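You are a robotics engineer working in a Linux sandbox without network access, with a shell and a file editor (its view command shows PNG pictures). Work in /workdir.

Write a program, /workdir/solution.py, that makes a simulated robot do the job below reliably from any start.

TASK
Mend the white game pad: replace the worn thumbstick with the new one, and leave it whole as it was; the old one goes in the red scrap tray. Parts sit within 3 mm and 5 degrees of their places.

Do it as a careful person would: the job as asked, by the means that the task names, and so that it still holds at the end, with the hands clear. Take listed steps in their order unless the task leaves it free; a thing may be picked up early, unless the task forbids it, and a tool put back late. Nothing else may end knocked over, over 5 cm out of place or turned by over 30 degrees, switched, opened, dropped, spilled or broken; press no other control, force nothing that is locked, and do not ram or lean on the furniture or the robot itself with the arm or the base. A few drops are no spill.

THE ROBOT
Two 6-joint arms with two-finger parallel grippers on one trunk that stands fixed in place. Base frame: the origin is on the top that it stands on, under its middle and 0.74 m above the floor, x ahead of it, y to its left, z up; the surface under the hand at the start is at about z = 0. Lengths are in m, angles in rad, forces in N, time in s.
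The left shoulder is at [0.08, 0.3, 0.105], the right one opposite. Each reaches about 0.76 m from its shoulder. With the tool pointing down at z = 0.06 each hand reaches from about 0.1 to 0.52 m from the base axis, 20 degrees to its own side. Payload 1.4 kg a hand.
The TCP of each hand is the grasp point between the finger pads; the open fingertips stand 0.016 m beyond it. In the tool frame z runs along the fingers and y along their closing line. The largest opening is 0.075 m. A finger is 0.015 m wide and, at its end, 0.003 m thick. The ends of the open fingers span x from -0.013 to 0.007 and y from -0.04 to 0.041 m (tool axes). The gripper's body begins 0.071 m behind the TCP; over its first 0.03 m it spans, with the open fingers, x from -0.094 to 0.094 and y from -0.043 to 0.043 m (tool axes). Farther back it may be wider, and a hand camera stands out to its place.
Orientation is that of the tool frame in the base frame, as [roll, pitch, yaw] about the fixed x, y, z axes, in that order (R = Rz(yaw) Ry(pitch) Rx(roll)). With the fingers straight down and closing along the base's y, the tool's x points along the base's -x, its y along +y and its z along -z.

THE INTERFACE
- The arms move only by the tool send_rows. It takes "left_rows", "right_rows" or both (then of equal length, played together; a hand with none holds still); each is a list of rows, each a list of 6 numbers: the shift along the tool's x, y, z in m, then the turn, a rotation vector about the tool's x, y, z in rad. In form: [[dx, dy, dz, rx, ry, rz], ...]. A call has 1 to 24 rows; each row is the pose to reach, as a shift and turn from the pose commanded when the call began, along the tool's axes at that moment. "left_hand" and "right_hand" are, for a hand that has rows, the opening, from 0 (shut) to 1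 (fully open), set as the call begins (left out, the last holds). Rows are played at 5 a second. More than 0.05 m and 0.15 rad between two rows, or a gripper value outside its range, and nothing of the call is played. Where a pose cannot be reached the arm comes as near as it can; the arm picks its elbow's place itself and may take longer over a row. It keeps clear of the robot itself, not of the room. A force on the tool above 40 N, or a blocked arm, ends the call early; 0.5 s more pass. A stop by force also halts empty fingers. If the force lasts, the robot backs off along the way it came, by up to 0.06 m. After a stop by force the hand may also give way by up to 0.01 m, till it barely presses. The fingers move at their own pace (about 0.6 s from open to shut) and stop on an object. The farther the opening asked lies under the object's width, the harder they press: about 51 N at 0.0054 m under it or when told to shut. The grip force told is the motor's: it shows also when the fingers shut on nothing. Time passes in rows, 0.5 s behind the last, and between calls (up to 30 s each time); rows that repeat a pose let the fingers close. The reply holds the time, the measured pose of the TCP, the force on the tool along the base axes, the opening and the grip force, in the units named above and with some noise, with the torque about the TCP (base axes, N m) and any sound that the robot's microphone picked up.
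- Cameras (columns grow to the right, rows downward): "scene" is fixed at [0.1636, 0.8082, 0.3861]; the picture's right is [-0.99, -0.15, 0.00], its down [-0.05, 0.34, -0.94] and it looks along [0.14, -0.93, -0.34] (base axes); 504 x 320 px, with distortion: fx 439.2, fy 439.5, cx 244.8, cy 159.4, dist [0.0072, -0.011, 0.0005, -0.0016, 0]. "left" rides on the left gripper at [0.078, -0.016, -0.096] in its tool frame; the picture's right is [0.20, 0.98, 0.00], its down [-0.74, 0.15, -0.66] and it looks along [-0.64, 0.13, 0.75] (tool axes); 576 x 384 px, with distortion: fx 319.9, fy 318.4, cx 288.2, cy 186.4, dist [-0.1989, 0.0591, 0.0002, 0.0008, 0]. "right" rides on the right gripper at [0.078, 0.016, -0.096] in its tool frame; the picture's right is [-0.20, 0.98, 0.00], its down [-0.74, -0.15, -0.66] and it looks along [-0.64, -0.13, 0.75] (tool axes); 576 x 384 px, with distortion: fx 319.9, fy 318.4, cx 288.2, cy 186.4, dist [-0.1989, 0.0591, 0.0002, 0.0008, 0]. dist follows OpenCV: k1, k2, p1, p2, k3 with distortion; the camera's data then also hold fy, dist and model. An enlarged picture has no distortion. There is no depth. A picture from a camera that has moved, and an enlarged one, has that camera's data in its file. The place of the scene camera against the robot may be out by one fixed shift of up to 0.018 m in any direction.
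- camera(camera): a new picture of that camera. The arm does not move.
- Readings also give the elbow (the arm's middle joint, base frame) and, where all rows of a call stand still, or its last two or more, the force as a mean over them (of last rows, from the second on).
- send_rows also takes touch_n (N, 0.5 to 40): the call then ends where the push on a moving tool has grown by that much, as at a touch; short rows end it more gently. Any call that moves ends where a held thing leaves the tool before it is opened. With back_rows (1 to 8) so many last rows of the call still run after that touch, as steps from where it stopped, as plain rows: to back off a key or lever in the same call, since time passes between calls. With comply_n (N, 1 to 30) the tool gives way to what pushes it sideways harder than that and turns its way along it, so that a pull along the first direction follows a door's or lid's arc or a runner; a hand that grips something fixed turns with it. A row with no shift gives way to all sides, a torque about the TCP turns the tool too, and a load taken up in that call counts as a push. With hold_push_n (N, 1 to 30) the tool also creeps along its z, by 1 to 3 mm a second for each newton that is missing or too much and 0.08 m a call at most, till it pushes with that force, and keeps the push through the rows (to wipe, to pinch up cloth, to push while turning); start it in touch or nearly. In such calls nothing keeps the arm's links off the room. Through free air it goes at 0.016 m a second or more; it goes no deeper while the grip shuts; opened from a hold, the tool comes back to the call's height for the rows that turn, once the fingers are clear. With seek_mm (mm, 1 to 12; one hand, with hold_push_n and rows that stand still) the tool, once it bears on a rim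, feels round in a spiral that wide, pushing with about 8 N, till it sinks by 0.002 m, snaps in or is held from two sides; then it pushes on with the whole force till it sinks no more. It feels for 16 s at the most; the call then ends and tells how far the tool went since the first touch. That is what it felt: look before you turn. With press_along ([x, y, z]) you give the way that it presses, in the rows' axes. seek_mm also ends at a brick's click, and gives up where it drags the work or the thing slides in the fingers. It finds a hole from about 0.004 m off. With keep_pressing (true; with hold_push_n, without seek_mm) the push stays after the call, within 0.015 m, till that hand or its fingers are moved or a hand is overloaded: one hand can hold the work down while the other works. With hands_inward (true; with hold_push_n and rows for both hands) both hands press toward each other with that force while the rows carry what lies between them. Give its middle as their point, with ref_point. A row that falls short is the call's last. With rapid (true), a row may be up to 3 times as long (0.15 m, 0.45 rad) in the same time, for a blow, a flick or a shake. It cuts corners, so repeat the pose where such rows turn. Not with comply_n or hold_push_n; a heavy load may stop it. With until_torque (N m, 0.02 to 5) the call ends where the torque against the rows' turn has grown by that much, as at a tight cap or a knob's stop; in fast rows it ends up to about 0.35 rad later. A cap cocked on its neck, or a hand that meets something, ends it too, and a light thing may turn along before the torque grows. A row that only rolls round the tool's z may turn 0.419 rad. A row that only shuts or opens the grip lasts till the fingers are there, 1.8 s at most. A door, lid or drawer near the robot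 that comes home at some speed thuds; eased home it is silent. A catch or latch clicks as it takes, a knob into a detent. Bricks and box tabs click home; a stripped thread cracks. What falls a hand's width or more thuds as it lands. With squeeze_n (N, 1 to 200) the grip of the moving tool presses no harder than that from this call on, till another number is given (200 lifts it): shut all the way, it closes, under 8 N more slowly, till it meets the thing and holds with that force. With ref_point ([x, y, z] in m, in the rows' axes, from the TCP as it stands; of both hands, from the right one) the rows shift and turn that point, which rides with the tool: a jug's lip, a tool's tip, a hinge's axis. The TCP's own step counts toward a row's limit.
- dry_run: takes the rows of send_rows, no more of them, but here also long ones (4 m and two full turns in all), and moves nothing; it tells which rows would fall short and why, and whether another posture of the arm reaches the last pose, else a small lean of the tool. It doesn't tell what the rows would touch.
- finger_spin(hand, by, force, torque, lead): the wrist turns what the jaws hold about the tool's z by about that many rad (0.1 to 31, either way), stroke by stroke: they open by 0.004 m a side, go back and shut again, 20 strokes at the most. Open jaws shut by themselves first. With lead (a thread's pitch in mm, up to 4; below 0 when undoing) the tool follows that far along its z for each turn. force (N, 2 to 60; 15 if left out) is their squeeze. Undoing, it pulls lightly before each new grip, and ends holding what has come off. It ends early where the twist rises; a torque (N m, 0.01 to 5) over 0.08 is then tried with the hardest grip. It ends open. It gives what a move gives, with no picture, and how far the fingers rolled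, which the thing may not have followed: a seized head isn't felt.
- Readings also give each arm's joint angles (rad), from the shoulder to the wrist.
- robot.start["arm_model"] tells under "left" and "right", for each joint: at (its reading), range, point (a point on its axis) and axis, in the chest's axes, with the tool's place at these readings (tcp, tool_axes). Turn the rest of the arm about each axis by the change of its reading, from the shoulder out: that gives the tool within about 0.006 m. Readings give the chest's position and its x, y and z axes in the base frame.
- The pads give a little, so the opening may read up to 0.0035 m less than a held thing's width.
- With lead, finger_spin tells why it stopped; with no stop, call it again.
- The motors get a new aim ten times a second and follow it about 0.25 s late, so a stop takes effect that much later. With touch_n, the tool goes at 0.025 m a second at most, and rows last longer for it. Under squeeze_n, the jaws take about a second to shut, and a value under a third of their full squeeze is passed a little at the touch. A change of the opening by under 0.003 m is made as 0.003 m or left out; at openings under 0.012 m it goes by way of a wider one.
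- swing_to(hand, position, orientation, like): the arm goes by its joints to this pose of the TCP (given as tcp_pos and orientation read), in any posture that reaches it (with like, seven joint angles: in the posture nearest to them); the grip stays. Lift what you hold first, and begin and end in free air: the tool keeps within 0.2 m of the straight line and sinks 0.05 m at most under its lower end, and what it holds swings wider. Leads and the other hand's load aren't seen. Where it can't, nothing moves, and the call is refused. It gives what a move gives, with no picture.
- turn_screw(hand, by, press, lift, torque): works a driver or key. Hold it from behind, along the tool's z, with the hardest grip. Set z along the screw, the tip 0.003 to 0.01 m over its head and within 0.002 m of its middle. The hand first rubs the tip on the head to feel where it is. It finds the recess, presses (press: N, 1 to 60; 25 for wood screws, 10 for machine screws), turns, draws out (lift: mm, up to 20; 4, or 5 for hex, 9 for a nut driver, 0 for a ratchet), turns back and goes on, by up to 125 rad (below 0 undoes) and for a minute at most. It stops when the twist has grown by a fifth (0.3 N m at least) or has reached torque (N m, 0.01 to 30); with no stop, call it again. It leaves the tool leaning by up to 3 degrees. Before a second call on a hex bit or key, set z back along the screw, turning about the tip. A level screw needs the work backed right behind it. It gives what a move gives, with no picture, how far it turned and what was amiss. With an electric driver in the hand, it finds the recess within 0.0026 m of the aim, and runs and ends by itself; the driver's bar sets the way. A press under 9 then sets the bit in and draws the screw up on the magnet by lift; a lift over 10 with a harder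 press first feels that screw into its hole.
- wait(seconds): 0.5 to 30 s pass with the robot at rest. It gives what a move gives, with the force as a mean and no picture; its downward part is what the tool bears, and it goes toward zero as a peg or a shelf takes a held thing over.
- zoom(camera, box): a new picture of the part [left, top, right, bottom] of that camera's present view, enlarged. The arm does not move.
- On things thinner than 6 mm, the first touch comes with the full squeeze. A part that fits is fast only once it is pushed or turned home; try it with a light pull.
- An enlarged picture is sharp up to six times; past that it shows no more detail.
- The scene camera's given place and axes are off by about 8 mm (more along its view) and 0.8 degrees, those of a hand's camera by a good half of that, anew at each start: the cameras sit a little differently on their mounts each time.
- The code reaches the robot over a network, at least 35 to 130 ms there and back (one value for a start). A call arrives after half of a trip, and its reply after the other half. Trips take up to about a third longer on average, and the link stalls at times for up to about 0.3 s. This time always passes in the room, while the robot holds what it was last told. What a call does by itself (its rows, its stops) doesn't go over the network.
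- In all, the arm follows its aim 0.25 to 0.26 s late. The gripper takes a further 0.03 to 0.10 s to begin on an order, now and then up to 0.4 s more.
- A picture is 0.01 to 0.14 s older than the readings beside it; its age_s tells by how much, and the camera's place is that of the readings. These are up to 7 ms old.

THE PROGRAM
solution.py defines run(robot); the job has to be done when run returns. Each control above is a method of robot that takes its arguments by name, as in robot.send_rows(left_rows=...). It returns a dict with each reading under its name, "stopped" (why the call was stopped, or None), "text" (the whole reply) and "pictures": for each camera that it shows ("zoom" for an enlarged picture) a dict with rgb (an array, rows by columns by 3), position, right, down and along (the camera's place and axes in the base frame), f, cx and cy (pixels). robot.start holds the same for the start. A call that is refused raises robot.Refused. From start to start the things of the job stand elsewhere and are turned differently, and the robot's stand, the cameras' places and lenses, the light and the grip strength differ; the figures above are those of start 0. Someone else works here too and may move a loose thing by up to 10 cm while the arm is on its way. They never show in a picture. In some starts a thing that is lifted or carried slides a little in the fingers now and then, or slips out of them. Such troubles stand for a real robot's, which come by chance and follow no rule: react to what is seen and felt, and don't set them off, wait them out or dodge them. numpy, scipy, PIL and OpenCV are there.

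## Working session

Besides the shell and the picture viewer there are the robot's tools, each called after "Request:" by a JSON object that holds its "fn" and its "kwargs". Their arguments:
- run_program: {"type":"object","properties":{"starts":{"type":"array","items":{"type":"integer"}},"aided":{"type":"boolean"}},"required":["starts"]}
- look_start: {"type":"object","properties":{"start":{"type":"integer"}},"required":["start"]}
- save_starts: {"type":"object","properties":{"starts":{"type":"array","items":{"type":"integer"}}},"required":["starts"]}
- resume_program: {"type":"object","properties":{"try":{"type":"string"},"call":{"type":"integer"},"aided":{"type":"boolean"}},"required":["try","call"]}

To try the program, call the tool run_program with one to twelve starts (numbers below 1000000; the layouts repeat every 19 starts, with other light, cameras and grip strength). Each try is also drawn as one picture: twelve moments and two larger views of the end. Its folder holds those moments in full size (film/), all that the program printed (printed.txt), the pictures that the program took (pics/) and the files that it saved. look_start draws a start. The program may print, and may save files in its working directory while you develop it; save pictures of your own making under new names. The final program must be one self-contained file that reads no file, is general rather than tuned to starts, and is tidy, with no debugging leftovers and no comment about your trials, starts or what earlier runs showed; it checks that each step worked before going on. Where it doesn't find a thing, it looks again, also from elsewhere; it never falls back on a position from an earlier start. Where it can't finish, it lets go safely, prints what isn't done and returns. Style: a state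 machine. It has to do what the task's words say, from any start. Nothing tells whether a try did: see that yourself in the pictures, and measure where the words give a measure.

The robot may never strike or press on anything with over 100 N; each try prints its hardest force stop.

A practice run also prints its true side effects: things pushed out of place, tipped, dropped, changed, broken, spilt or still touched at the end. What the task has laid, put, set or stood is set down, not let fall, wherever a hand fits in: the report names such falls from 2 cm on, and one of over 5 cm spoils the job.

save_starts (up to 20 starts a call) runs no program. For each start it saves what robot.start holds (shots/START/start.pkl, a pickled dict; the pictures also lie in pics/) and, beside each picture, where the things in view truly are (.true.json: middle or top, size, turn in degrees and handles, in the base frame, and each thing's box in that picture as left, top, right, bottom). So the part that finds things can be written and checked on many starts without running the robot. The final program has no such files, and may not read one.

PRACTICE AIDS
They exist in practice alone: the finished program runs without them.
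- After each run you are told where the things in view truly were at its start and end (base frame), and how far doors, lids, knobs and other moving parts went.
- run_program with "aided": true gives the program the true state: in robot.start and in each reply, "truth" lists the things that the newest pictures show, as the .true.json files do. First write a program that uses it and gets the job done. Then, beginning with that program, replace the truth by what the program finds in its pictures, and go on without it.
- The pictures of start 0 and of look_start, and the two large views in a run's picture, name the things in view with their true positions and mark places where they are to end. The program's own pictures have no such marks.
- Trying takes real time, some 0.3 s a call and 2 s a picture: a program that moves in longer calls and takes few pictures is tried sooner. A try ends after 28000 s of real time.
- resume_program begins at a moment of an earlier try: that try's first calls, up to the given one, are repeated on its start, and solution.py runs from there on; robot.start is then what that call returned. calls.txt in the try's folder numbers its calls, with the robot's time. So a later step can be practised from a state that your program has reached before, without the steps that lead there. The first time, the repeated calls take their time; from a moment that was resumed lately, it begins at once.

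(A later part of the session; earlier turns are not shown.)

```bash
cd /workdir && cat src/e_arm.py
```

```text
# --------------------------------------------------------------------------
# The arms.  Their joints are springs with dry friction, and their readings
# are off by some degrees: moves are planned in joint space with the friction
# allowed for, and every sighting of a thing lying flat corrects the readings.
# The world is the base frame, lifted to the top of the mat.
# --------------------------------------------------------------------------
MAT_TOP = 6.0
STIFFNESS = np.array([80, 80, 80, 10, 10, 10]) * 1000.0  # N mm / rad
FRICTION = np.array([9.5, 25, 19, 24, 18, 16]) / 1000  # lag of a moving link behind its aim, rad
PLAY = np.array([3, 2, 1, 3, 2.5, 1.2]) / 1000  # a motor leads its link by up to this
PLAY_RATE = np.array([0.75, 0.08, 0.05, 0.12, 0.15, 0.09])
RUN_UP = np.array([8, -20, -25, 26, 16, 16]) / 1000  # moves every joint, but the tool only upwards
SHOULDER = np.eye(6)[1]  # this joint alone moves a hand near the mat almost plumb


class Trouble(Exception):
    """Something did not go as planned; the message says what."""


class Stopped(Trouble):
    """The robot ended a move early."""


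class Chain:
    """Forward and inverse kinematics of one arm."""

    JOINTS = [0, 1, 3, 4, 5, 6]

    def __init__(self, model, chest):
        origin = np.array(chest) * 1000 - (0, 0, MAT_TOP)
        self.rest = np.array(model["at"])[self.JOINTS]
        self.low, self.high = np.array(model["range"])[self.JOINTS].T
        self.points = np.array(model["point"])[self.JOINTS] * 1000 + origin
        self.axes = unit(np.array(model["axis"])[self.JOINTS])
        axes = Rotation.from_matrix(np.array(model["tool_axes"]).T).as_matrix()
        self.tool = pose(np.array(model["tcp"]) * 1000 + origin, axes)

    def motion(self, joints):
        """The tool's pose, and its shift and turn (base axes) for each joint."""
        frame, axes, points = np.eye(4), np.empty((6, 3)), np.empty((6, 3))
        for i, (axis, point) in enumerate(zip(self.axes, self.points)):
            axes[i], points[i] = frame[:3, :3] @ axis, apply(frame, point)
            turn = rot(axis * (joints[i] - self.rest[i]))
            frame = frame @ pose(point - turn @ point, turn)
        frame = frame @ self.tool
        return frame, np.vstack([np.cross(axes, frame[:3, 3] - points).T, axes.T])

    def forward(self, joints):
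        return self.motion(joints)[0]

    def solve(self, target, joints):
        """Joint angles for a pose, found from those given; None if there are none."""
        scale = np.array([1, 1, 1, 200, 200, 200])
        for _ in range(40):
            frame, slopes = self.motion(joints)
            error = scale * np.r_[target[:3, 3] - frame[:3, 3], rotvec(target[:3, :3] @ frame[:3, :3].T)]
            if np.abs(error).max() < 0.01:
                return joints
            slopes = slopes * scale[:, None]
            step = np.linalg.solve(slopes.T @ slopes + 4 * np.eye(6), slopes.T @ error)
            joints = joints + step * min(1, 0.4 / np.abs(step).max())
        return None

    def seed(self, target):
        """The resting posture, turned towards a pose."""
        joints = self.rest.copy()
        way = target[:2, 3] - self.points[0, :2]
        joints[0] = np.arctan2(way[1], way[0]) * self.axes[0, 2]
        frame, slopes = self.motion(joints)
        joints[5] += yaw_of(target @ inv(frame)) * np.sign(slopes[5, 5])
        return joints

    def margin(self, joints):
        return min((joints - self.low).min(), (self.high - joints).min())


class Arm:
    """One arm with its gripper and camera."""

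    def __init__(self, robot, side, listener):
        self.robot, self.side, self.listener = robot, side, listener
        self.chain = Chain(robot.start["arm_model"][side], robot.start["chest position"])
        self.read(robot.start)
        self.aim = self.joints.copy()  # joint angles of the pose last commanded
        self.aim_known = False
        self.sag, self.friction = np.zeros(6), FRICTION  # a sliding joint's aim less its reading: sag +- friction
        self.bias = np.zeros(6)  # true less read joint angles, here
        self.doubt = np.diag(np.full(6, 0.04 ** 2))  # covariance of the bias
        picture = robot.start["pictures"][side]
        self.lens = {key: picture[key] for key in ("f", "cx", "cy", "dist")}
        self.lens["size"] = np.array(picture["rgb"].shape[1::-1], float)
        axes = Rotation.from_matrix(np.c_[picture["right"], picture["down"], picture["along"]])
        camera = pose(np.array(picture["position"]) * 1000 - (0, 0, MAT_TOP), axes.as_matrix())
        self.mount = inv(self.chain.forward(self.joints)) @ camera
        self.calibrated = False

    def read(self, reply):
        axes = Rotation.from_euler("xyz", reply[self.side + "_orientation"]).as_matrix()
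        tool = pose(np.array(reply[self.side + "_tcp_pos"]) * 1000 - (0, 0, MAT_TOP), axes)
        joints = np.array(reply[self.side + "_joint angles"])[Chain.JOINTS]
        finer = self.chain.solve(tool, joints)
        self.joints = joints if finer is None else finer
        self.width = reply[self.side + "_grip_width"] * 1000

    def call(self, control, **arguments):
        """Makes the robot move, and takes in its reply."""
        try:
            reply = control(**arguments)
        except self.robot.Refused as refusal:
            raise Trouble(f"a move of the {self.side} arm was refused: {refusal}")
        before, lines = self.joints, reply["text"].splitlines()
        self.read(reply)
        self.listener(reply)
        way = np.abs(self.joints - before)
        growth = 0.0015 + 0.15 * np.minimum(way, 0.1) + 0.1 * way[1:4].max() ** 0.5 * min(way.max(), 0.1)
        self.doubt = self.doubt + spread(*growth)
        excess = np.sqrt(np.maximum(np.diag(self.doubt) / 0.04 ** 2, 1))
        self.doubt = self.doubt / np.outer(excess, excess)
        reason = reply["stopped"] or next((line for line in lines if "out of reach" in line), None)
        if reason:
            self.halt(reply)
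            raise Stopped(f"the {self.side} arm was stopped: {reason}")

    def halt(self, reply):
        """After a stop the aim lies about where the arm is."""
        self.read(reply)
        self.aim, self.aim_known = self.joints.copy(), False

    @property
    def links(self):
        """The best guess of the true joint angles."""
        return self.joints + self.bias - np.clip(PLAY_RATE * (self.aim - self.joints), -PLAY, PLAY)

    @property
    def tool(self):
        return self.chain.forward(self.links)

    def joints_for(self, target, margin=0.05):
        """True joint angles for a pose, or None if it is out of reach."""
        links = self.chain.solve(target, self.chain.seed(target))
        return links if links is not None and self.chain.margin(links - self.bias) > margin else None

    def reaches(self, target, margin=0.07):
        return self.joints_for(shifted(target, 8 * UP), margin) is not None

    def nearly(self, target):
        """True joint angles for a pose, the tool leaning outwards as far as it must to get there."""
        axis = np.cross(unit(np.r_[target[:2, 3] - self.chain.points[0, :2], 0]), UP)
        for margin, lean in itertools.product((0.05, 0.0), np.arange(0, 26, 2) * DEG):
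            links = self.joints_for(pose(target[:3, 3], rot(axis * lean) @ target[:3, :3]), margin)
            if links is not None:
                return links
        raise Trouble(f"the {self.side} arm cannot reach {np.round(target[:3, 3])}")

    # ---- moving ----

    def play(self, aims, opening=None, **options):
        """Sends joint aims as rows, with more rows between them where a step is too long."""
        joints = [self.aim]
        for after in np.clip(aims, self.chain.low + 0.015, self.chain.high - 0.015):
            shift, turn = distance(self.chain.forward(joints[-1]), self.chain.forward(after))
            joints += list(np.linspace(joints[-1], after, int(max(shift / 45, turn / 0.135)) + 2)[1:])
        if opening is not None:
            options[self.side + "_hand"] = float(np.clip(opening / 75, 0, 1))
        for first in range(1, len(joints), 24):
            start, batch = inv(self.chain.forward(self.aim)), joints[first:first + 24]
            rows = np.array([twist(start @ self.chain.forward(j)) for j in batch]) / (1000, 1000, 1000, 1, 1, 1)
            self.call(self.robot.send_rows, **{self.side + "_rows": rows.round(7).tolist()}, **options)
            self.aim = batch[-1]

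    def aim_for(self, links, ways=0.0):
        """The aim that brings the links to these angles, each joint sliding its way (+1, -1, or 0 at ease)."""
        return links - self.bias + self.sag + ways * self.friction

    def follow(self, path, opening=None):
        """Takes the links along a list of true joint angles; gives each joint's last stretch in one direction."""
        before, stretch, aims = self.links, np.zeros(6), []
        for links in path:
            step = np.where(np.abs(links - before) > 0.0008, links - before, 0)
            turning = (step != 0) & (step * stretch <= 0)
            stretch = np.where(turning, step, stretch + step)
            if turning.any():
                aims.append(self.aim_for(before, np.sign(stretch) * np.where(turning, 0.7, 1)))
            before = before + step
            aims.append(self.aim_for(before, np.sign(stretch)))
        self.play(aims + aims[-1:], opening)
        return stretch

    def adapt(self, links, ways, gain):
        """Learns the lead that joints need when they slide these ways, from where they have stopped."""
        step = gain * np.clip(links - self.links, -0.015, 0.015) * np.abs(ways) / 2
        self.sag = (self.sag + step).clip(-0.025, 0.025)
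        self.friction = (self.friction + ways * step).clip(0.4 * FRICTION, 1.8 * FRICTION)

    def route(self, *targets, step=25.0):
        """True joint angles along straight lines from here through these poses."""
        path = []
        for start, target in zip((self.tool,) + targets, targets):
            shift, turn = distance(start, target)
            count = int(max(shift / step, turn / 0.11)) + 1
            path += [self.nearly(between(start, target, (i + 1) / count)) for i in range(count)]
        return path

    def go(self, *targets, step=25.0, opening=None):
        """Goes straight from pose to pose, slowing down at the end; does not stay much too low."""
        path = [self.links] + self.route(*targets, step=step)
        path = path[1:-1] + [path[-1] + rest * (path[-2] - path[-1]) for rest in (0.4, 0.1, 0)]
        for _ in range(3):
            rising = self.follow(path, opening) * np.sign(RUN_UP) > 0.008
            self.adapt(path[-1], rising * np.sign(RUN_UP), 0.6)
            if self.tool[2, 3] > targets[-1][2, 3] - 4:
                break
            path = path[-1:]

    def land(self, links, run_up=1.0, lead_in=None):
        """Comes down to these angles with all joints sliding the same way as ever."""
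        path = lead_in or [self.links + run_up * RUN_UP]
        self.follow(path + [links + rest * run_up * RUN_UP for rest in (1, 0.5, 0.2, 0.05, 0)])
        self.adapt(links, -np.sign(RUN_UP), 0.45)

    def dipped(self, links, drop):
        """These joint angles, with the shoulder alone turned so that the tool is that much lower."""
        return links - SHOULDER * drop / self.chain.motion(links)[1][2, 1]

    def dip(self, drop):
        """Sinks (or rises) by the shoulder alone; friction keeps the other joints where they are."""
        links, aims = self.links, []
        for share in np.r_[np.linspace(0, 1, int(abs(drop) / 3) + 2), 1]:
            aims.append(np.where(SHOULDER, self.aim_for(self.dipped(links, share * drop), np.sign(drop)), self.aim))
        self.play(aims)

    def touch_down(self, dips=4):
        """Sinks until something bears the hand or its load."""
        for _ in range(dips):
            height = self.tool[2, 3]
            self.dip(8)
            if height - self.tool[2, 3] < 5:
                return self.strain(self.links, (-2, 0, 0))
        raise Trouble(f"the {self.side} hand finds nothing to bear on")

    def resync(self):
        """In free air: commands the present pose outright, so that the aim is known again."""
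        aim = self.aim_for(self.links)
        target = self.chain.forward(aim)
        try:
            self.call(self.robot.swing_to, hand=self.side, position=((target[:3, 3] + MAT_TOP * UP) / 1000).tolist(),
                      orientation=Rotation.from_matrix(target[:3, :3]).as_euler("xyz").tolist(),
                      like=np.insert(aim, 2, 0).tolist())
        except Trouble:
            return  # too near the other arm for a swing; the aim is nearly right as it is
        self.aim, self.aim_known = aim, True

    def grip(self, opening, squeeze=200):
        """Opens or shuts the fingers, with the arm at ease."""
        self.play([self.aim_for(self.links)])
        try:
            self.play([self.aim] * (3 if opening else 6), opening, squeeze_n=squeeze)
        except Stopped:
            self.play([self.aim] * 4, opening, squeeze_n=squeeze)

    def strain(self, links, forces):
        """Makes the tool, held at these angles, pull upwards (or push) with one force after another."""
        give = self.chain.motion(links)[1][2] / STIFFNESS
        aims = []
        for force in forces:
            # The other joints get a little less, so that their friction holds them when the part gives.
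            shares = np.where(SHOULDER, force, np.sign(force) * max(abs(force) - 3, 0))
            aims.append(self.aim_for(links, -np.sign(force) * SHOULDER) + shares * give)
        self.play(aims)

    # ---- seeing ----

    def cover(self):
        bodies = [(np.array(body) + (0, self.width / 2, 0)) * (1, side, 1)
                  for body in FINGER_BODIES for side in (-1, 1)]
        return [ConvexHull(apply(inv(self.mount), body)) for body in bodies]

    def picture(self, points=None, most=5.0):
        """An undistorted picture, enlarged as far as these world points allow."""
        lens, size = self.lens, self.lens["size"]
        box = np.r_[0, 0, size]
        if points is not None:
            local = apply(inv(self.tool @ self.mount), points)
            plane = (local[:, :2] / np.maximum(local[:, 2:], 20)).clip(-1.2, 1.2)
            square = np.minimum(np.sum(plane ** 2, 1, keepdims=True), 1.8)
            plane *= 1 + lens["dist"][0] * square + lens["dist"][1] * square ** 2
            pixels = (plane * lens["f"] + (lens["cx"], lens["cy"])).clip(0, size)
            half = np.clip((np.ptp(pixels, axis=0) / size).max(), 1 / most, 1) * size / 2
            middle = ((pixels.min(0) + pixels.max(0)) / 2).clip(half, size - half)
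            box = np.r_[middle - half, middle + half]
        reply = self.robot.zoom(camera=self.side, box=box.tolist())
        self.listener(reply)
        return View(reply["pictures"]["zoom"], self.tool @ self.mount, self.cover())

    def calibrate(self):
        """Finds the camera's true place on the hand from the open fingertips; tells whether it has."""
        tips = [(x, y, z) for x, z in ((12, 22), (-28, -10), (12, 0)) for y in (-50, 50)]
        view = self.picture(apply(self.tool, tips))
        view.camera, view.cover = self.mount, ()
        shape, covariance = fingertip_shape(75), spread(7, 7, 7, 0.006, 0.006, 0.006)
        depths = [pose(depth * self.mount[:3, 2]) for depth in np.arange(-21, 22, 1.5)]
        starts = search(view, shape, depths, 15, shrink=2, keep=4)
        fit = best(refine(view, shape, start, np.eye(4), covariance) for start in starts)
        if fit.score > 0.65:
            self.mount, self.calibrated = inv(fit.frame) @ self.mount, True
        return self.calibrated

    def sway(self, frame):
        """How a thing seems to move, in its own frame, with an error in each joint's bias."""
        tool, slopes = self.chain.motion(self.links)
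        shift = slopes[:3] + np.cross(slopes[3:].T, frame[:3, 3] - tool[:3, 3]).T
        return -np.vstack([frame[:3, :3].T @ shift, frame[:3, :3].T @ slopes[3:]])

    def expect(self, frame, play, turn):
        """Covariance of the seeming pose of a thing on the mat whose place is known to play and turn."""
        sway, axes = self.sway(frame), np.kron(np.eye(2), frame[:3, :3])
        return sway @ self.doubt @ sway.T + axes.T @ spread(play, play, 0.2, 0.002, 0.002, turn) @ axes

    def learn(self, fit, guess, covariance):
        """Corrects the bias from the fit of a thing on the mat, and gives that thing's pose."""
        seen = inv(self.tool) @ fit.frame
        gain = self.doubt @ self.sway(guess).T @ np.linalg.inv(covariance)
        self.bias = self.bias + gain @ twist(inv(guess) @ fit.frame)
        self.doubt = self.doubt - gain @ (covariance - fit.covariance) @ gain.T
        return self.tool @ seen
```

```bash
cd /workdir && cat src/a_geom.py src/b_shape.py src/c_parts.py
```

```text
import functools
import itertools

import cv2
import numpy as np
from scipy.spatial import ConvexHull
from scipy.spatial.transform import Rotation

# --------------------------------------------------------------------------
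# Geometry.  Lengths are in mm, angles in rad, poses are 4 x 4 matrices.
# --------------------------------------------------------------------------
PI = np.pi
DEG = PI / 180
UP = np.array([0.0, 0.0, 1.0])


def rot(vector):
    return cv2.Rodrigues(np.asarray(vector, float))[0]


def rotvec(matrix):
    return Rotation.from_matrix(matrix[:3, :3]).as_rotvec()


def pose(position=(0, 0, 0), rotation=None):
    result = np.eye(4)
    result[:3, 3] = position
    if rotation is not None:
        result[:3, :3] = rotation
    return result


def flat(x, y, z, yaw=0.0):
    return pose((x, y, z), rot((0, 0, yaw)))


def pointing_down(position, yaw=0.0):
    """The tool straight down; at yaw 0 its camera stands on the side of -x."""
    return pose(position, rot((0, 0, yaw)) @ np.diag([-1.0, 1.0, -1.0]))


def inv(frame):
    return pose(-frame[:3, :3].T @ frame[:3, 3], frame[:3, :3].T)


def apply(frame, points):
    return np.asarray(points, float) @ frame[:3, :3].T + frame[:3, 3]


def twist(frame):
    return np.r_[frame[:3, 3], rotvec(frame)]


def from_twist(values):
    return pose(values[:3], rot(values[3:6]))


def shifted(frame, shift):
    return pose(frame[:3, 3] + shift, frame[:3, :3])


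def unit(vectors):
    vectors = np.asarray(vectors, float)
    return vectors / np.maximum(np.linalg.norm(vectors, axis=-1, keepdims=True), 1e-9)


def wrap(angle, period=2 * PI):
    return (angle + period / 2) % period - period / 2


def yaw_of(frame):
    return np.arctan2(frame[1, 0] - frame[0, 1], frame[0, 0] + frame[1, 1])


def tilt_of(frame):
    return np.arccos(np.clip(frame[2, 2], -1, 1))


def lean_of(tool):
    return PI - tilt_of(tool)


def attitudes(most_turn, most_tilt, step):
    """Rotations about a step apart: turned about the upright, and then tilted, by up to so much."""
    turns = np.linspace(-most_turn, most_turn, 2 * int(most_turn / step + 0.5) + 1)
    return [rot(tilt * np.array([np.cos(way), np.sin(way), 0])) @ rot(turn * UP)
            for tilt in np.linspace(0, most_tilt, int(most_tilt / step + 0.5) + 1)
            for way in np.linspace(0, 2 * PI, int(2 * PI * np.sin(tilt) / step) + 1, endpoint=False)
            for turn in turns]


def levelled(frame, z=0.0):
    return flat(frame[0, 3], frame[1, 3], z, yaw_of(frame))


def between(start, end, share):
    turn = rotvec(end[:3, :3] @ start[:3, :3].T)
    return pose(start[:3, 3] + share * (end[:3, 3] - start[:3, 3]), rot(share * turn) @ start[:3, :3])


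def distance(start, end):
    """How far two poses are apart: (mm, rad)."""
    step = twist(inv(start) @ end)
    return np.linalg.norm(step[:3]), np.linalg.norm(step[3:])


def spread(*deviations):
    return np.diag(np.array(deviations, float) ** 2)


# --------------------------------------------------------------------------
# Edge models: outlines are lofted into solids whose contours can be drawn
# for any point of view.
# --------------------------------------------------------------------------
ANY, DARK, LIGHT, TEAL, YELLOW, BLUE, ORANGE, GREEN, RED = range(9)


def circle(radius, x=0.0, y=0.0, count=40):
    angles = np.arange(count) * 2 * PI / count
    normals = np.c_[np.cos(angles), np.sin(angles)]
    return normals * radius + (x, y), normals


def polygon(corners, radii, step=1.5):
    """Points and outward normals of a counter-clockwise polygon with round corners."""
    corners = np.asarray(corners, float)
    arcs = []
    for i, radius in enumerate(np.broadcast_to(radii, len(corners))):
        before = unit(corners[i] - corners[i - 1])
        after = unit(corners[(i + 1) % len(corners)] - corners[i])
        turn = np.arctan2(before[0] * after[1] - before[1] * after[0], before @ after)
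        count = int(abs(turn) / 0.25) + 2
        angles = np.arctan2(-before[0], before[1]) + np.linspace(0, turn, count)
        normals = np.c_[np.cos(angles), np.sin(angles)]
        first = corners[i] - before * radius * np.tan(abs(turn) / 2)
        arcs.append((first + np.sign(turn) * radius * (normals - normals[0]), normals))
    points, normals = [], []
    for (arc, arc_normals), (following, _) in zip(arcs, arcs[1:] + arcs[:1]):
        count = int(np.linalg.norm(following[0] - arc[-1]) / step + 0.37) + 2
        side = np.linspace(arc[-1], following[0], count)[1:-1]
        points += [arc, side]
        normals += [arc_normals, np.tile(arc_normals[-1], (len(side), 1))]
    return np.vstack(points), np.vstack(normals)


def oblong(width, depth, radius=0.05, x=0.0, y=0.0, step=1.5):
    corners = np.array([(1, -1), (1, 1), (-1, 1), (-1, -1)]) * (width / 2, depth / 2)
    return polygon(corners + (x, y), radius, step)


def hole(outline):
    return outline[0][::-1], -outline[1][::-1]


def wall(low, high, top=0.0, bottom=0.0):
    """Profile (inset, height) of an upright wall with rounded ends."""
    quarter = np.linspace(0, PI / 2, 6)
    start = [(bottom * (1 - np.sin(a)), low + bottom * (1 - np.cos(a))) for a in quarter]
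    end = [(top * (1 - np.cos(a)), high - top * (1 - np.sin(a))) for a in quarter]
    return (start if bottom else start[:1]) + (end if top else end[:1])


class Shape:
    """Candidate contour pieces of a rigid thing, and the blocks that hide what is behind."""

    # Columns of `edges`: middle, direction, both face normals, outward direction,
    # length, look as an outline, look as a crease (-1: none).
    def __init__(self):
        self.edges = np.zeros((0, 18))
        self.blocks = []

    def add(self, start, end, first, second, out, look, crease):
        start, end, first, second, out = (
            np.reshape(a, (-1, 3)) for a in np.broadcast_arrays(start, end, first, second, out))
        length = np.linalg.norm(end - start, axis=1)
        rows = np.c_[(start + end) / 2, unit(end - start), first, second, unit(out), length,
                     np.full(len(start), look), np.full(len(start), crease)]
        self.edges = np.vstack([self.edges, rows[length > 0.25]])

    def loft(self, outline, profile, look, crease=-1, foot=True, solid=True):
        points, normals = outline
        profile = np.asarray(profile, float)
        grid = np.array([np.c_[points - normals * inset, np.full(len(points), z)]
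                         for inset, z in profile])
        sides = unit(normals + np.roll(normals, -1, 0))
        slopes = unit(np.vstack([(-1, 0), np.diff(profile, axis=0), (1, 0)]))
        faces = np.array([np.c_[sides * rise, np.full(len(sides), run)] for run, rise in slopes])
        for j, ring in enumerate(grid):
            sharp = slopes[j] @ slopes[j + 1] < 0.85
            kind = (look if j == 0 and foot else crease if j else -1) if sharp else -1
            self.add(ring, np.roll(ring, -1, 0), faces[j], faces[j + 1],
                      faces[j] + faces[j + 1], look, kind)
            if j:
                previous = np.roll(faces[j], 1, 0)
                bent = np.sum(previous * faces[j], 1) < 0.99999
                count = int(np.linalg.norm(profile[j] - profile[j - 1]) / 1.5 + 0.37) + 2
                line = np.linspace(grid[j - 1][bent], ring[bent], count)
                self.add(line[:-1], line[1:], previous[bent], faces[j][bent],
                          previous[bent] + faces[j][bent], look, -1)
        if solid:
            self.block(outline, profile[0, 1], profile[-1, 1], shrink=0.3 + 0.5 * profile[-1, 0])

    def paint(self, outline, z, look, frame=np.eye(4)):
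        """An edge between two colours on a flat face."""
        points, normals = outline
        ring = apply(frame, np.c_[points, np.full(len(points), z)])
        out = np.c_[normals + np.roll(normals, -1, 0), np.zeros(len(points))] @ frame[:3, :3].T
        self.add(ring, np.roll(ring, -1, 0), frame[:3, 2], frame[:3, 2], out, look, look)

    def block(self, outline, low, high, holes=(), shrink=0.3):
        points = outline[0] - outline[1] * shrink
        corner, far = points.min(0) - 0.5, points.max(0) + 0.5
        mask = np.zeros(np.ceil((far - corner) * 5).astype(int)[::-1] + 1, np.uint8)
        for ring, value in [(points, 1)] + [(h[0] + h[1] * 0.3, 0) for h in holes]:
            cv2.fillPoly(mask, [np.round((ring - corner) * 5).astype(np.int32)], value)
        self.blocks.append((np.eye(4), np.r_[corner, low + 0.15], np.r_[far, high - 0.15], mask))

    def placed(self, frame, hiding_only=False):
        result = Shape()
        if not hiding_only:
            result.edges = self.edges.copy()
            result.edges[:, :3] = apply(frame, self.edges[:, :3])
            for k in (3, 6, 9, 12):
                result.edges[:, k:k + 3] = self.edges[:, k:k + 3] @ frame[:3, :3].T
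        result.blocks = [(b[0] @ inv(frame),) + b[1:] for b in self.blocks]
        return result

    def thinned(self, count):
        """The same shape with only about so many of its contour pieces."""
        result = Shape()
        total = np.cumsum(self.edges[:, 15])
        result.edges = self.edges[np.unique(np.searchsorted(total, np.linspace(0, total[-1], count)[1:-1]))]
        result.blocks = self.blocks
        return result

    def __add__(self, other):
        result = Shape()
        result.edges = np.vstack([self.edges, other.edges])
        result.blocks = self.blocks + other.blocks
        return result

    def hides(self, points, eye):
        """Which of the points cannot be seen from the eye."""
        hidden = np.zeros(len(points), bool)
        for into, low, high, mask in self.blocks:
            start = apply(into, points)
            way = apply(into, eye) - start
            way[np.abs(way) < 1e-9] = 1e-9
            a, b = (low - start) / way, (high - start) / way
            enter, leave = np.minimum(a, b).max(1).clip(0), np.maximum(a, b).min(1).clip(None, 1)
            hit = np.flatnonzero((leave > enter) & ~hidden)
            along = np.linspace(enter[hit], leave[hit], 14)[..., None]
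            cells = np.round((start[hit, :2] + along * way[hit, :2] - low[:2]) * 5).astype(int)
            hidden[hit] = mask[cells[..., 1], cells[..., 0]].any(0)
        return hidden

    def contour(self, eye):
        """Indices and looks of the pieces that show as edges from the eye."""
        ray = unit(eye - self.edges[:, :3])
        first, second = (np.sum(ray * self.edges[:, k:k + 3], 1) for k in (6, 9))
        outline = (first > 0) != (second > 0)
        crease = (np.minimum(first, second) > 0.06) & (self.edges[:, 17] >= 0)
        index = np.flatnonzero(outline | crease)
        index = index[~self.hides(self.edges[index, :3], eye)]
        return index, np.where(outline, self.edges[:, 16], self.edges[:, 17])[index].astype(int)


# --------------------------------------------------------------------------
# The parts, each with its origin at the level of its underside.  The pad's
# frame lies on the mat under the face plate: x to the disc, y off the grips.
# --------------------------------------------------------------------------
STICK_PLACES = [(-26, -7), (26, -7)]
POST_PLACES = [(-51, 9), (51, 9)]
LOCK_PLACE = (0, 8)


def body_shape():
    shape = Shape()
    corners, radii = [(34.05, -28.95), (49.6, -80.6), (86.2, -80.3), (67.95, 28.85)], [6.2, 16.5, 16.4, 12]
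    outline = polygon(corners + [(-x, y) for x, y in corners[::-1]], radii + radii[::-1], 2.5)
    shape.loft(outline, wall(0, 14, 3.75, 2.7), DARK, foot=False)
    shape.paint(oblong(120, 49, step=2), 14.3, GREEN)
    shape.loft(circle(3.1, *LOCK_PLACE, 24), [(0, 14.3), (0, 30.8), (1.25, 33)], LIGHT)
    for side, stick, post in zip((-1, 1), STICK_PLACES, POST_PLACES):
        shape.block(oblong(28, 38, 13, 62 * side, -56), 14, 26)
        shape.block(oblong(3, 50, 0.1, 62 * side), 14, 21)
        shape.loft(oblong(27.7, 7.2, 1.5, 44 * side, 31.2), wall(1.6, 12.2, 2.6, 2.6), DARK, foot=False)
        shape.loft(circle(3.62, *post, 24), [(0, 14.3), (0, 43.5), (1.25, 45.4)], LIGHT)
        outer, inner = (oblong(size, size, 0.05, *stick, 1.2) for size in (29.1, 27))
        shape.loft(outer, wall(14.3, 19.6), LIGHT, solid=False)
        shape.loft(hole(inner), wall(14.3, 19.6), LIGHT, crease=LIGHT, foot=False, solid=False)
        shape.block(outer, 14, 19.6, [inner])
    return shape


def plate_shape():
    shape = Shape()
    outline = oblong(131.5, 57.6, 4.8, step=2.5)
    shape.loft(outline, wall(0, 26, 2.5), ANY, solid=False)
    holes = [circle(10.6, *place) for place in STICK_PLACES] + [circle(4.42, *place, 24) for place in POST_PLACES]
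    for ring in holes:
        shape.loft(hole(ring), wall(24, 26), LIGHT, crease=LIGHT, foot=False, solid=False)
    shape.block(outline, 24, 26, holes, shrink=2.8)
    shape.block(outline, 0, 24, [oblong(127, 53, 4)], shrink=0.4)
    for x in (-11, 11):
        shape.paint(oblong(9.2, 4.3, 0.3, x, 16.05, 1), 26.3, DARK)
    return shape


def bracket_shape():
    shape = Shape()
    outline = oblong(84, 43.6, y=-2.7, step=2)
    holes = [circle(10, *place) for place in STICK_PLACES] + [circle(3.9, *LOCK_PLACE, 24)]
    for ring in [outline] + [hole(ring) for ring in holes]:
        shape.loft(ring, wall(6.3, 8), ANY, crease=ANY, foot=False, solid=False)
    shape.block(outline, 6.3, 8, holes)
    for y in (-23.7, 18.3):
        shape.block(oblong(84.6, 2.2, y=y), 0, 7)
    return shape


def cap_shape():
    shape = Shape()
    shape.loft(circle(6.5, count=64), wall(0, 9.8, 1.5), ORANGE)
    return shape


def stick_shape(worn):
    shape = Shape()
    shape.loft(oblong(24.2, 24.2, step=1), wall(0, 10.4), ANY, crease=ANY)
    for k in range(4):
        side = pose(rotation=rot((0, 0, k * PI / 2)) @ rot((PI / 2, 0, 0)))
        shape.paint(oblong(13.7, 4.35, y=7.45, step=0.7), 12.1, TEAL, side)
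    shape.loft(circle(7.42, count=32), wall(10.4, 11.5), DARK)
    shape.loft(circle(3, count=24), wall(16, 32.1), DARK, foot=False)
    shape.loft(circle(8.47), wall(32.1, 41.05, 1.75), ANY if worn else DARK, foot=False)
    if not worn:
        shape.paint(circle(6.42), 41.35, TEAL)
        shape.paint(hole(circle(4.5)), 41.35, TEAL)
    return shape


def disc_shape():
    shape = Shape()
    shape.loft(circle(11.8), wall(0, 9.3, 1.6), BLUE)
    for x, y in circle(6.92, count=4)[0]:
        shape.loft(circle(3.78, x, y, 20), wall(9.3, 10.4), YELLOW)
    return shape


def cross_shape():
    shape = Shape()
    arm = [(11.3, -3.75, 0), (11.3, 3.75, 0), (4.5, 3.75, 0), (3.75, 4.5, 0)]
    corners = np.vstack([apply(flat(0, 0, 0, k * PI / 2), arm)[:, :2] for k in range(4)])
    shape.loft(polygon(corners, [0.4, 0.4, 0.05, 0.05] * 4, 1), wall(0, 9.7, 0.4), DARK)
    return shape


def tray_shape():
    shape = Shape()
    outer, inner = oblong(101, 91, 8, step=2.5), oblong(95, 85, 5, step=2.5)
    shape.loft(outer, wall(0, 25, 1.5), RED, solid=False)
    shape.block(outer, 0, 25, [inner], shrink=1.5)
    shape.block(outer, 0, 4)
    return shape


def fingertip_shape(width):
    """Those edges of the open fingers that stand out against the mat, in the tool's frame."""
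    shape = Shape()
    for side in (-1, 1):
        mirror = np.array([1, side, 1])
        for start, end, faces, out, count in (
                ((6.25, 3.35, 13.3), (6.28, 5.3, 2.2), ((1, 0, 0), (-1, 0, 0)), (0, 1, 0), 12),
                ((6.5, 1.25, 16), (6.5, 2.35, 16), ((1, 0, 0), (-1, 0, 0)), (0, 0, 1), 4),
                ((3.9, 0, 16), (-3.7, 0, 16), ((0, -1, 0), (0, 0, 1)), (0, -1, 0.2), 8),
                ((-7.5, 0, 13.4), (-26.6, 0.27, -8.7), ((0, -1, 0), (-1, 0, 0)), (0, -1, 0), 12)):
            line = (np.linspace(start, end, count + 1) + (0, width / 2, 0)) * mirror
            shape.add(line[:-1], line[1:], faces[0] * mirror, faces[1] * mirror, out * mirror, DARK, -1)
    return shape


# Corners (x, y outwards from the inner face, z) of convex bodies that hold one finger and its rail.
FINGER_BODIES = [
    [(x, y, z) for z, xs, thick in ((16, (6.5, -5.5), 3), (0, (6.5, -19.5), 5.7), (-12, (10, -30), 8))
     for x in xs for y in (0, thick)],
    [(x, y, z) for z, xs, thick in ((-5, (8, -24), 6.5), (-60, (24, -70), 25)) for x in xs for y in (0, thick)],
    [(x, y, z) for x in (12, -94) for y in (-40, 30) for z in (-60, -90)]]
FINGER_LENGTH = 16.0  # from the TCP to the fingertips


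@functools.lru_cache(64)
def hand_points(opening):
    """Points all over the fingers and the front of the gripper's body, in the tool's frame."""
    fingers = [(x, side * (opening / 2 + y), FINGER_LENGTH - back) for back in (0, 2, 5, 9, 14, 20, 28, 40, 55)
               for x in np.linspace(-6 - 0.86 * back, 7 + 0.2 * max(back - 16, 0), 7)
               for y in np.linspace(0, 3.3 + 0.17 * back + 0.16 * max(back - 21, 0), 3) for side in (-1, 1)]
    return np.array(fingers + list(itertools.product(np.linspace(-94, 94, 13), (-43, -21, 0, 21, 43), (-71,))))


class Part:
    """A thing of the job: how it looks, how it is held, and how it goes onto the pad."""

    def __init__(self, name, shape, folds, grip=(0, 0, 0), yaw=0.0, width=0, opening=75, waist=4.8, deeper=0.0,
                 seat=None, entries=(), holds=(), push_yaw=0.0, spot=None):
        self.name, self.shape = name, shape
        self.folds = folds  # how often it looks the same in one turn
        self.grasp = pointing_down(grip, yaw)  # the tool in the part's frame
        self.width, self.opening = width, opening
        self.waist = waist  # height of the middle of the faces that are gripped
        self.deeper = deeper  # the fingers reach this much farther down where it is on its seat
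        self.seat = seat  # its pose in the pad's frame
        self.entries = entries  # heights over the seat: where it meets a post or socket, and where it is past that
        self.holds = holds  # push fits only: where the pad can be held down while it is pulled off
        self.push_yaw = push_yaw  # push fits only: how the hand is turned to press it home
        self.spot = spot  # where it is best laid aside
        self.low, self.high = shape.edges[:, :3].min(0) * (1, 1, 0), shape.edges[:, :3].max(0)
        self.middle, self.long = (self.low + self.high) / 2, self.high[0] > 30

    def corners(self, margin=0.0):
        return np.array(list(itertools.product(*zip(self.low - margin, self.high + margin))))

    def lowest(self, frame):
        """The height of its lowest point in a pose."""
        points = self.corners() if self.long else self.shape.edges[:, :3]
        return apply(frame, points)[:, 2].min()

    def plan(self, z=0.0):
        """Points all over its plan."""
        xs, ys = (np.linspace(a, b, int((b - a) / 15) + 2) for a, b in zip(self.low[:2], self.high[:2]))
        return np.array(list(itertools.product(xs, ys, (z,))))

    def footprint(self):
        """Its plan, and where the open fingers stand beside it."""
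        fingers = [(x, side * (self.opening / 2 + 8), self.grasp[2, 3]) for x in (-15, 5) for side in (-1, 1)]
        return np.vstack([self.plan(), apply(self.grasp, fingers)])

    def gaps(self, frame, points):
        """Level distances of points from this part where it stands or lies."""
        into = inv(levelled(frame))
        corners, local = apply(into @ frame, self.corners())[:, :2], apply(into, points)[:, :2]
        return np.linalg.norm(np.maximum(corners.min(0) - local, local - corners.max(0)).clip(0), axis=1)

    def pinches(self):
        """Each pair of faces that the fingers can take it by: a pose between them, y across, and their distance."""
        if not self.long:
            yaws = np.arange(0, 360, 90 if self is CROSS else 15) * DEG
            return [(pointing_down((0, 0, self.waist), yaw), self.width) for yaw in yaws]
        pinches = [(pointing_down((x * self.high[0], self.middle[1], self.waist)), self.width)
                   for x in np.linspace(-0.8, 0.8, 9)]
        pinches += [(pose((0, y, self.middle[2]), rot((PI / 2, 0, 0))), self.high[2])
                    for y in (self.low[1] + 4, self.high[1] - 4)]
        return [(pinch @ flat(0, 0, 0, yaw), width) for pinch, width in pinches for yaw in (0, PI)]


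# Where a fingertip holds the pad down (x, y, z), and how far its hand then leans away.
ON_PLATE, LEFT_GRIP, RIGHT_GRIP = (0, -19, 40, 55 * DEG), (-62, -55, 31, 46 * DEG), (62, -55, 31, 46 * DEG)
CROSS = Part("direction cross", cross_shape(), 4, (-2.5, 0, 18.5), width=22.2, opening=36,
             seat=flat(*POST_PLACES[0], 40), entries=[(5.4, 1.5)], holds=(ON_PLATE, LEFT_GRIP), spot=(255, 185))
DISC = Part("button disc", disc_shape(), 4, (0, 0, 18.5), width=22.7, opening=38,
            seat=flat(*POST_PLACES[1], 40), entries=[(5.4, 1.5)], holds=(ON_PLATE, RIGHT_GRIP), spot=(275, 245))
PLATE = Part("face plate", plate_shape(), 1, (0, 0, 24), width=57.3, waist=16,
             seat=flat(0, 0, 14), entries=[(17.1, 13), (7.4, 3)], holds=(LEFT_GRIP, RIGHT_GRIP),
             push_yaw=PI / 2, spot=(380, 190))
CAP = Part("lock cap", cap_shape(), 24, (0, 1, 18.5), PI / 2, width=12, opening=25,
           seat=flat(*LOCK_PLACE, 27), entries=[(6, 1.3)], holds=(LEFT_GRIP, RIGHT_GRIP),
           push_yaw=PI / 2, spot=(280, 305))
BRACKET = Part("stick bracket", bracket_shape(), 1, (0, -2.7, 16.7), width=43, opening=58, waist=4, deeper=3,
               seat=flat(0, 0, 19), entries=[(29.8, 21.5), (7.7, 2.8)], spot=(385, 295))
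WORN, SOUND, NEW = (
    Part(name, stick_shape(name.startswith("worn")), 4, (0, 0, 46), width=15.8, opening=32, waist=36.5,
         entries=[(5.6, 3)], spot=spot)
    for name, spot in (("worn thumbstick", (265, -10)), ("sound thumbstick", (250, 130)),
                       ("new thumbstick", (230, -50))))
PAD = Part("game pad", body_shape(), 1, (0, 0, 21), width=57.5)
PAD.high[2] = 56
TRAY = Part("scrap tray", tray_shape(), 2)
```

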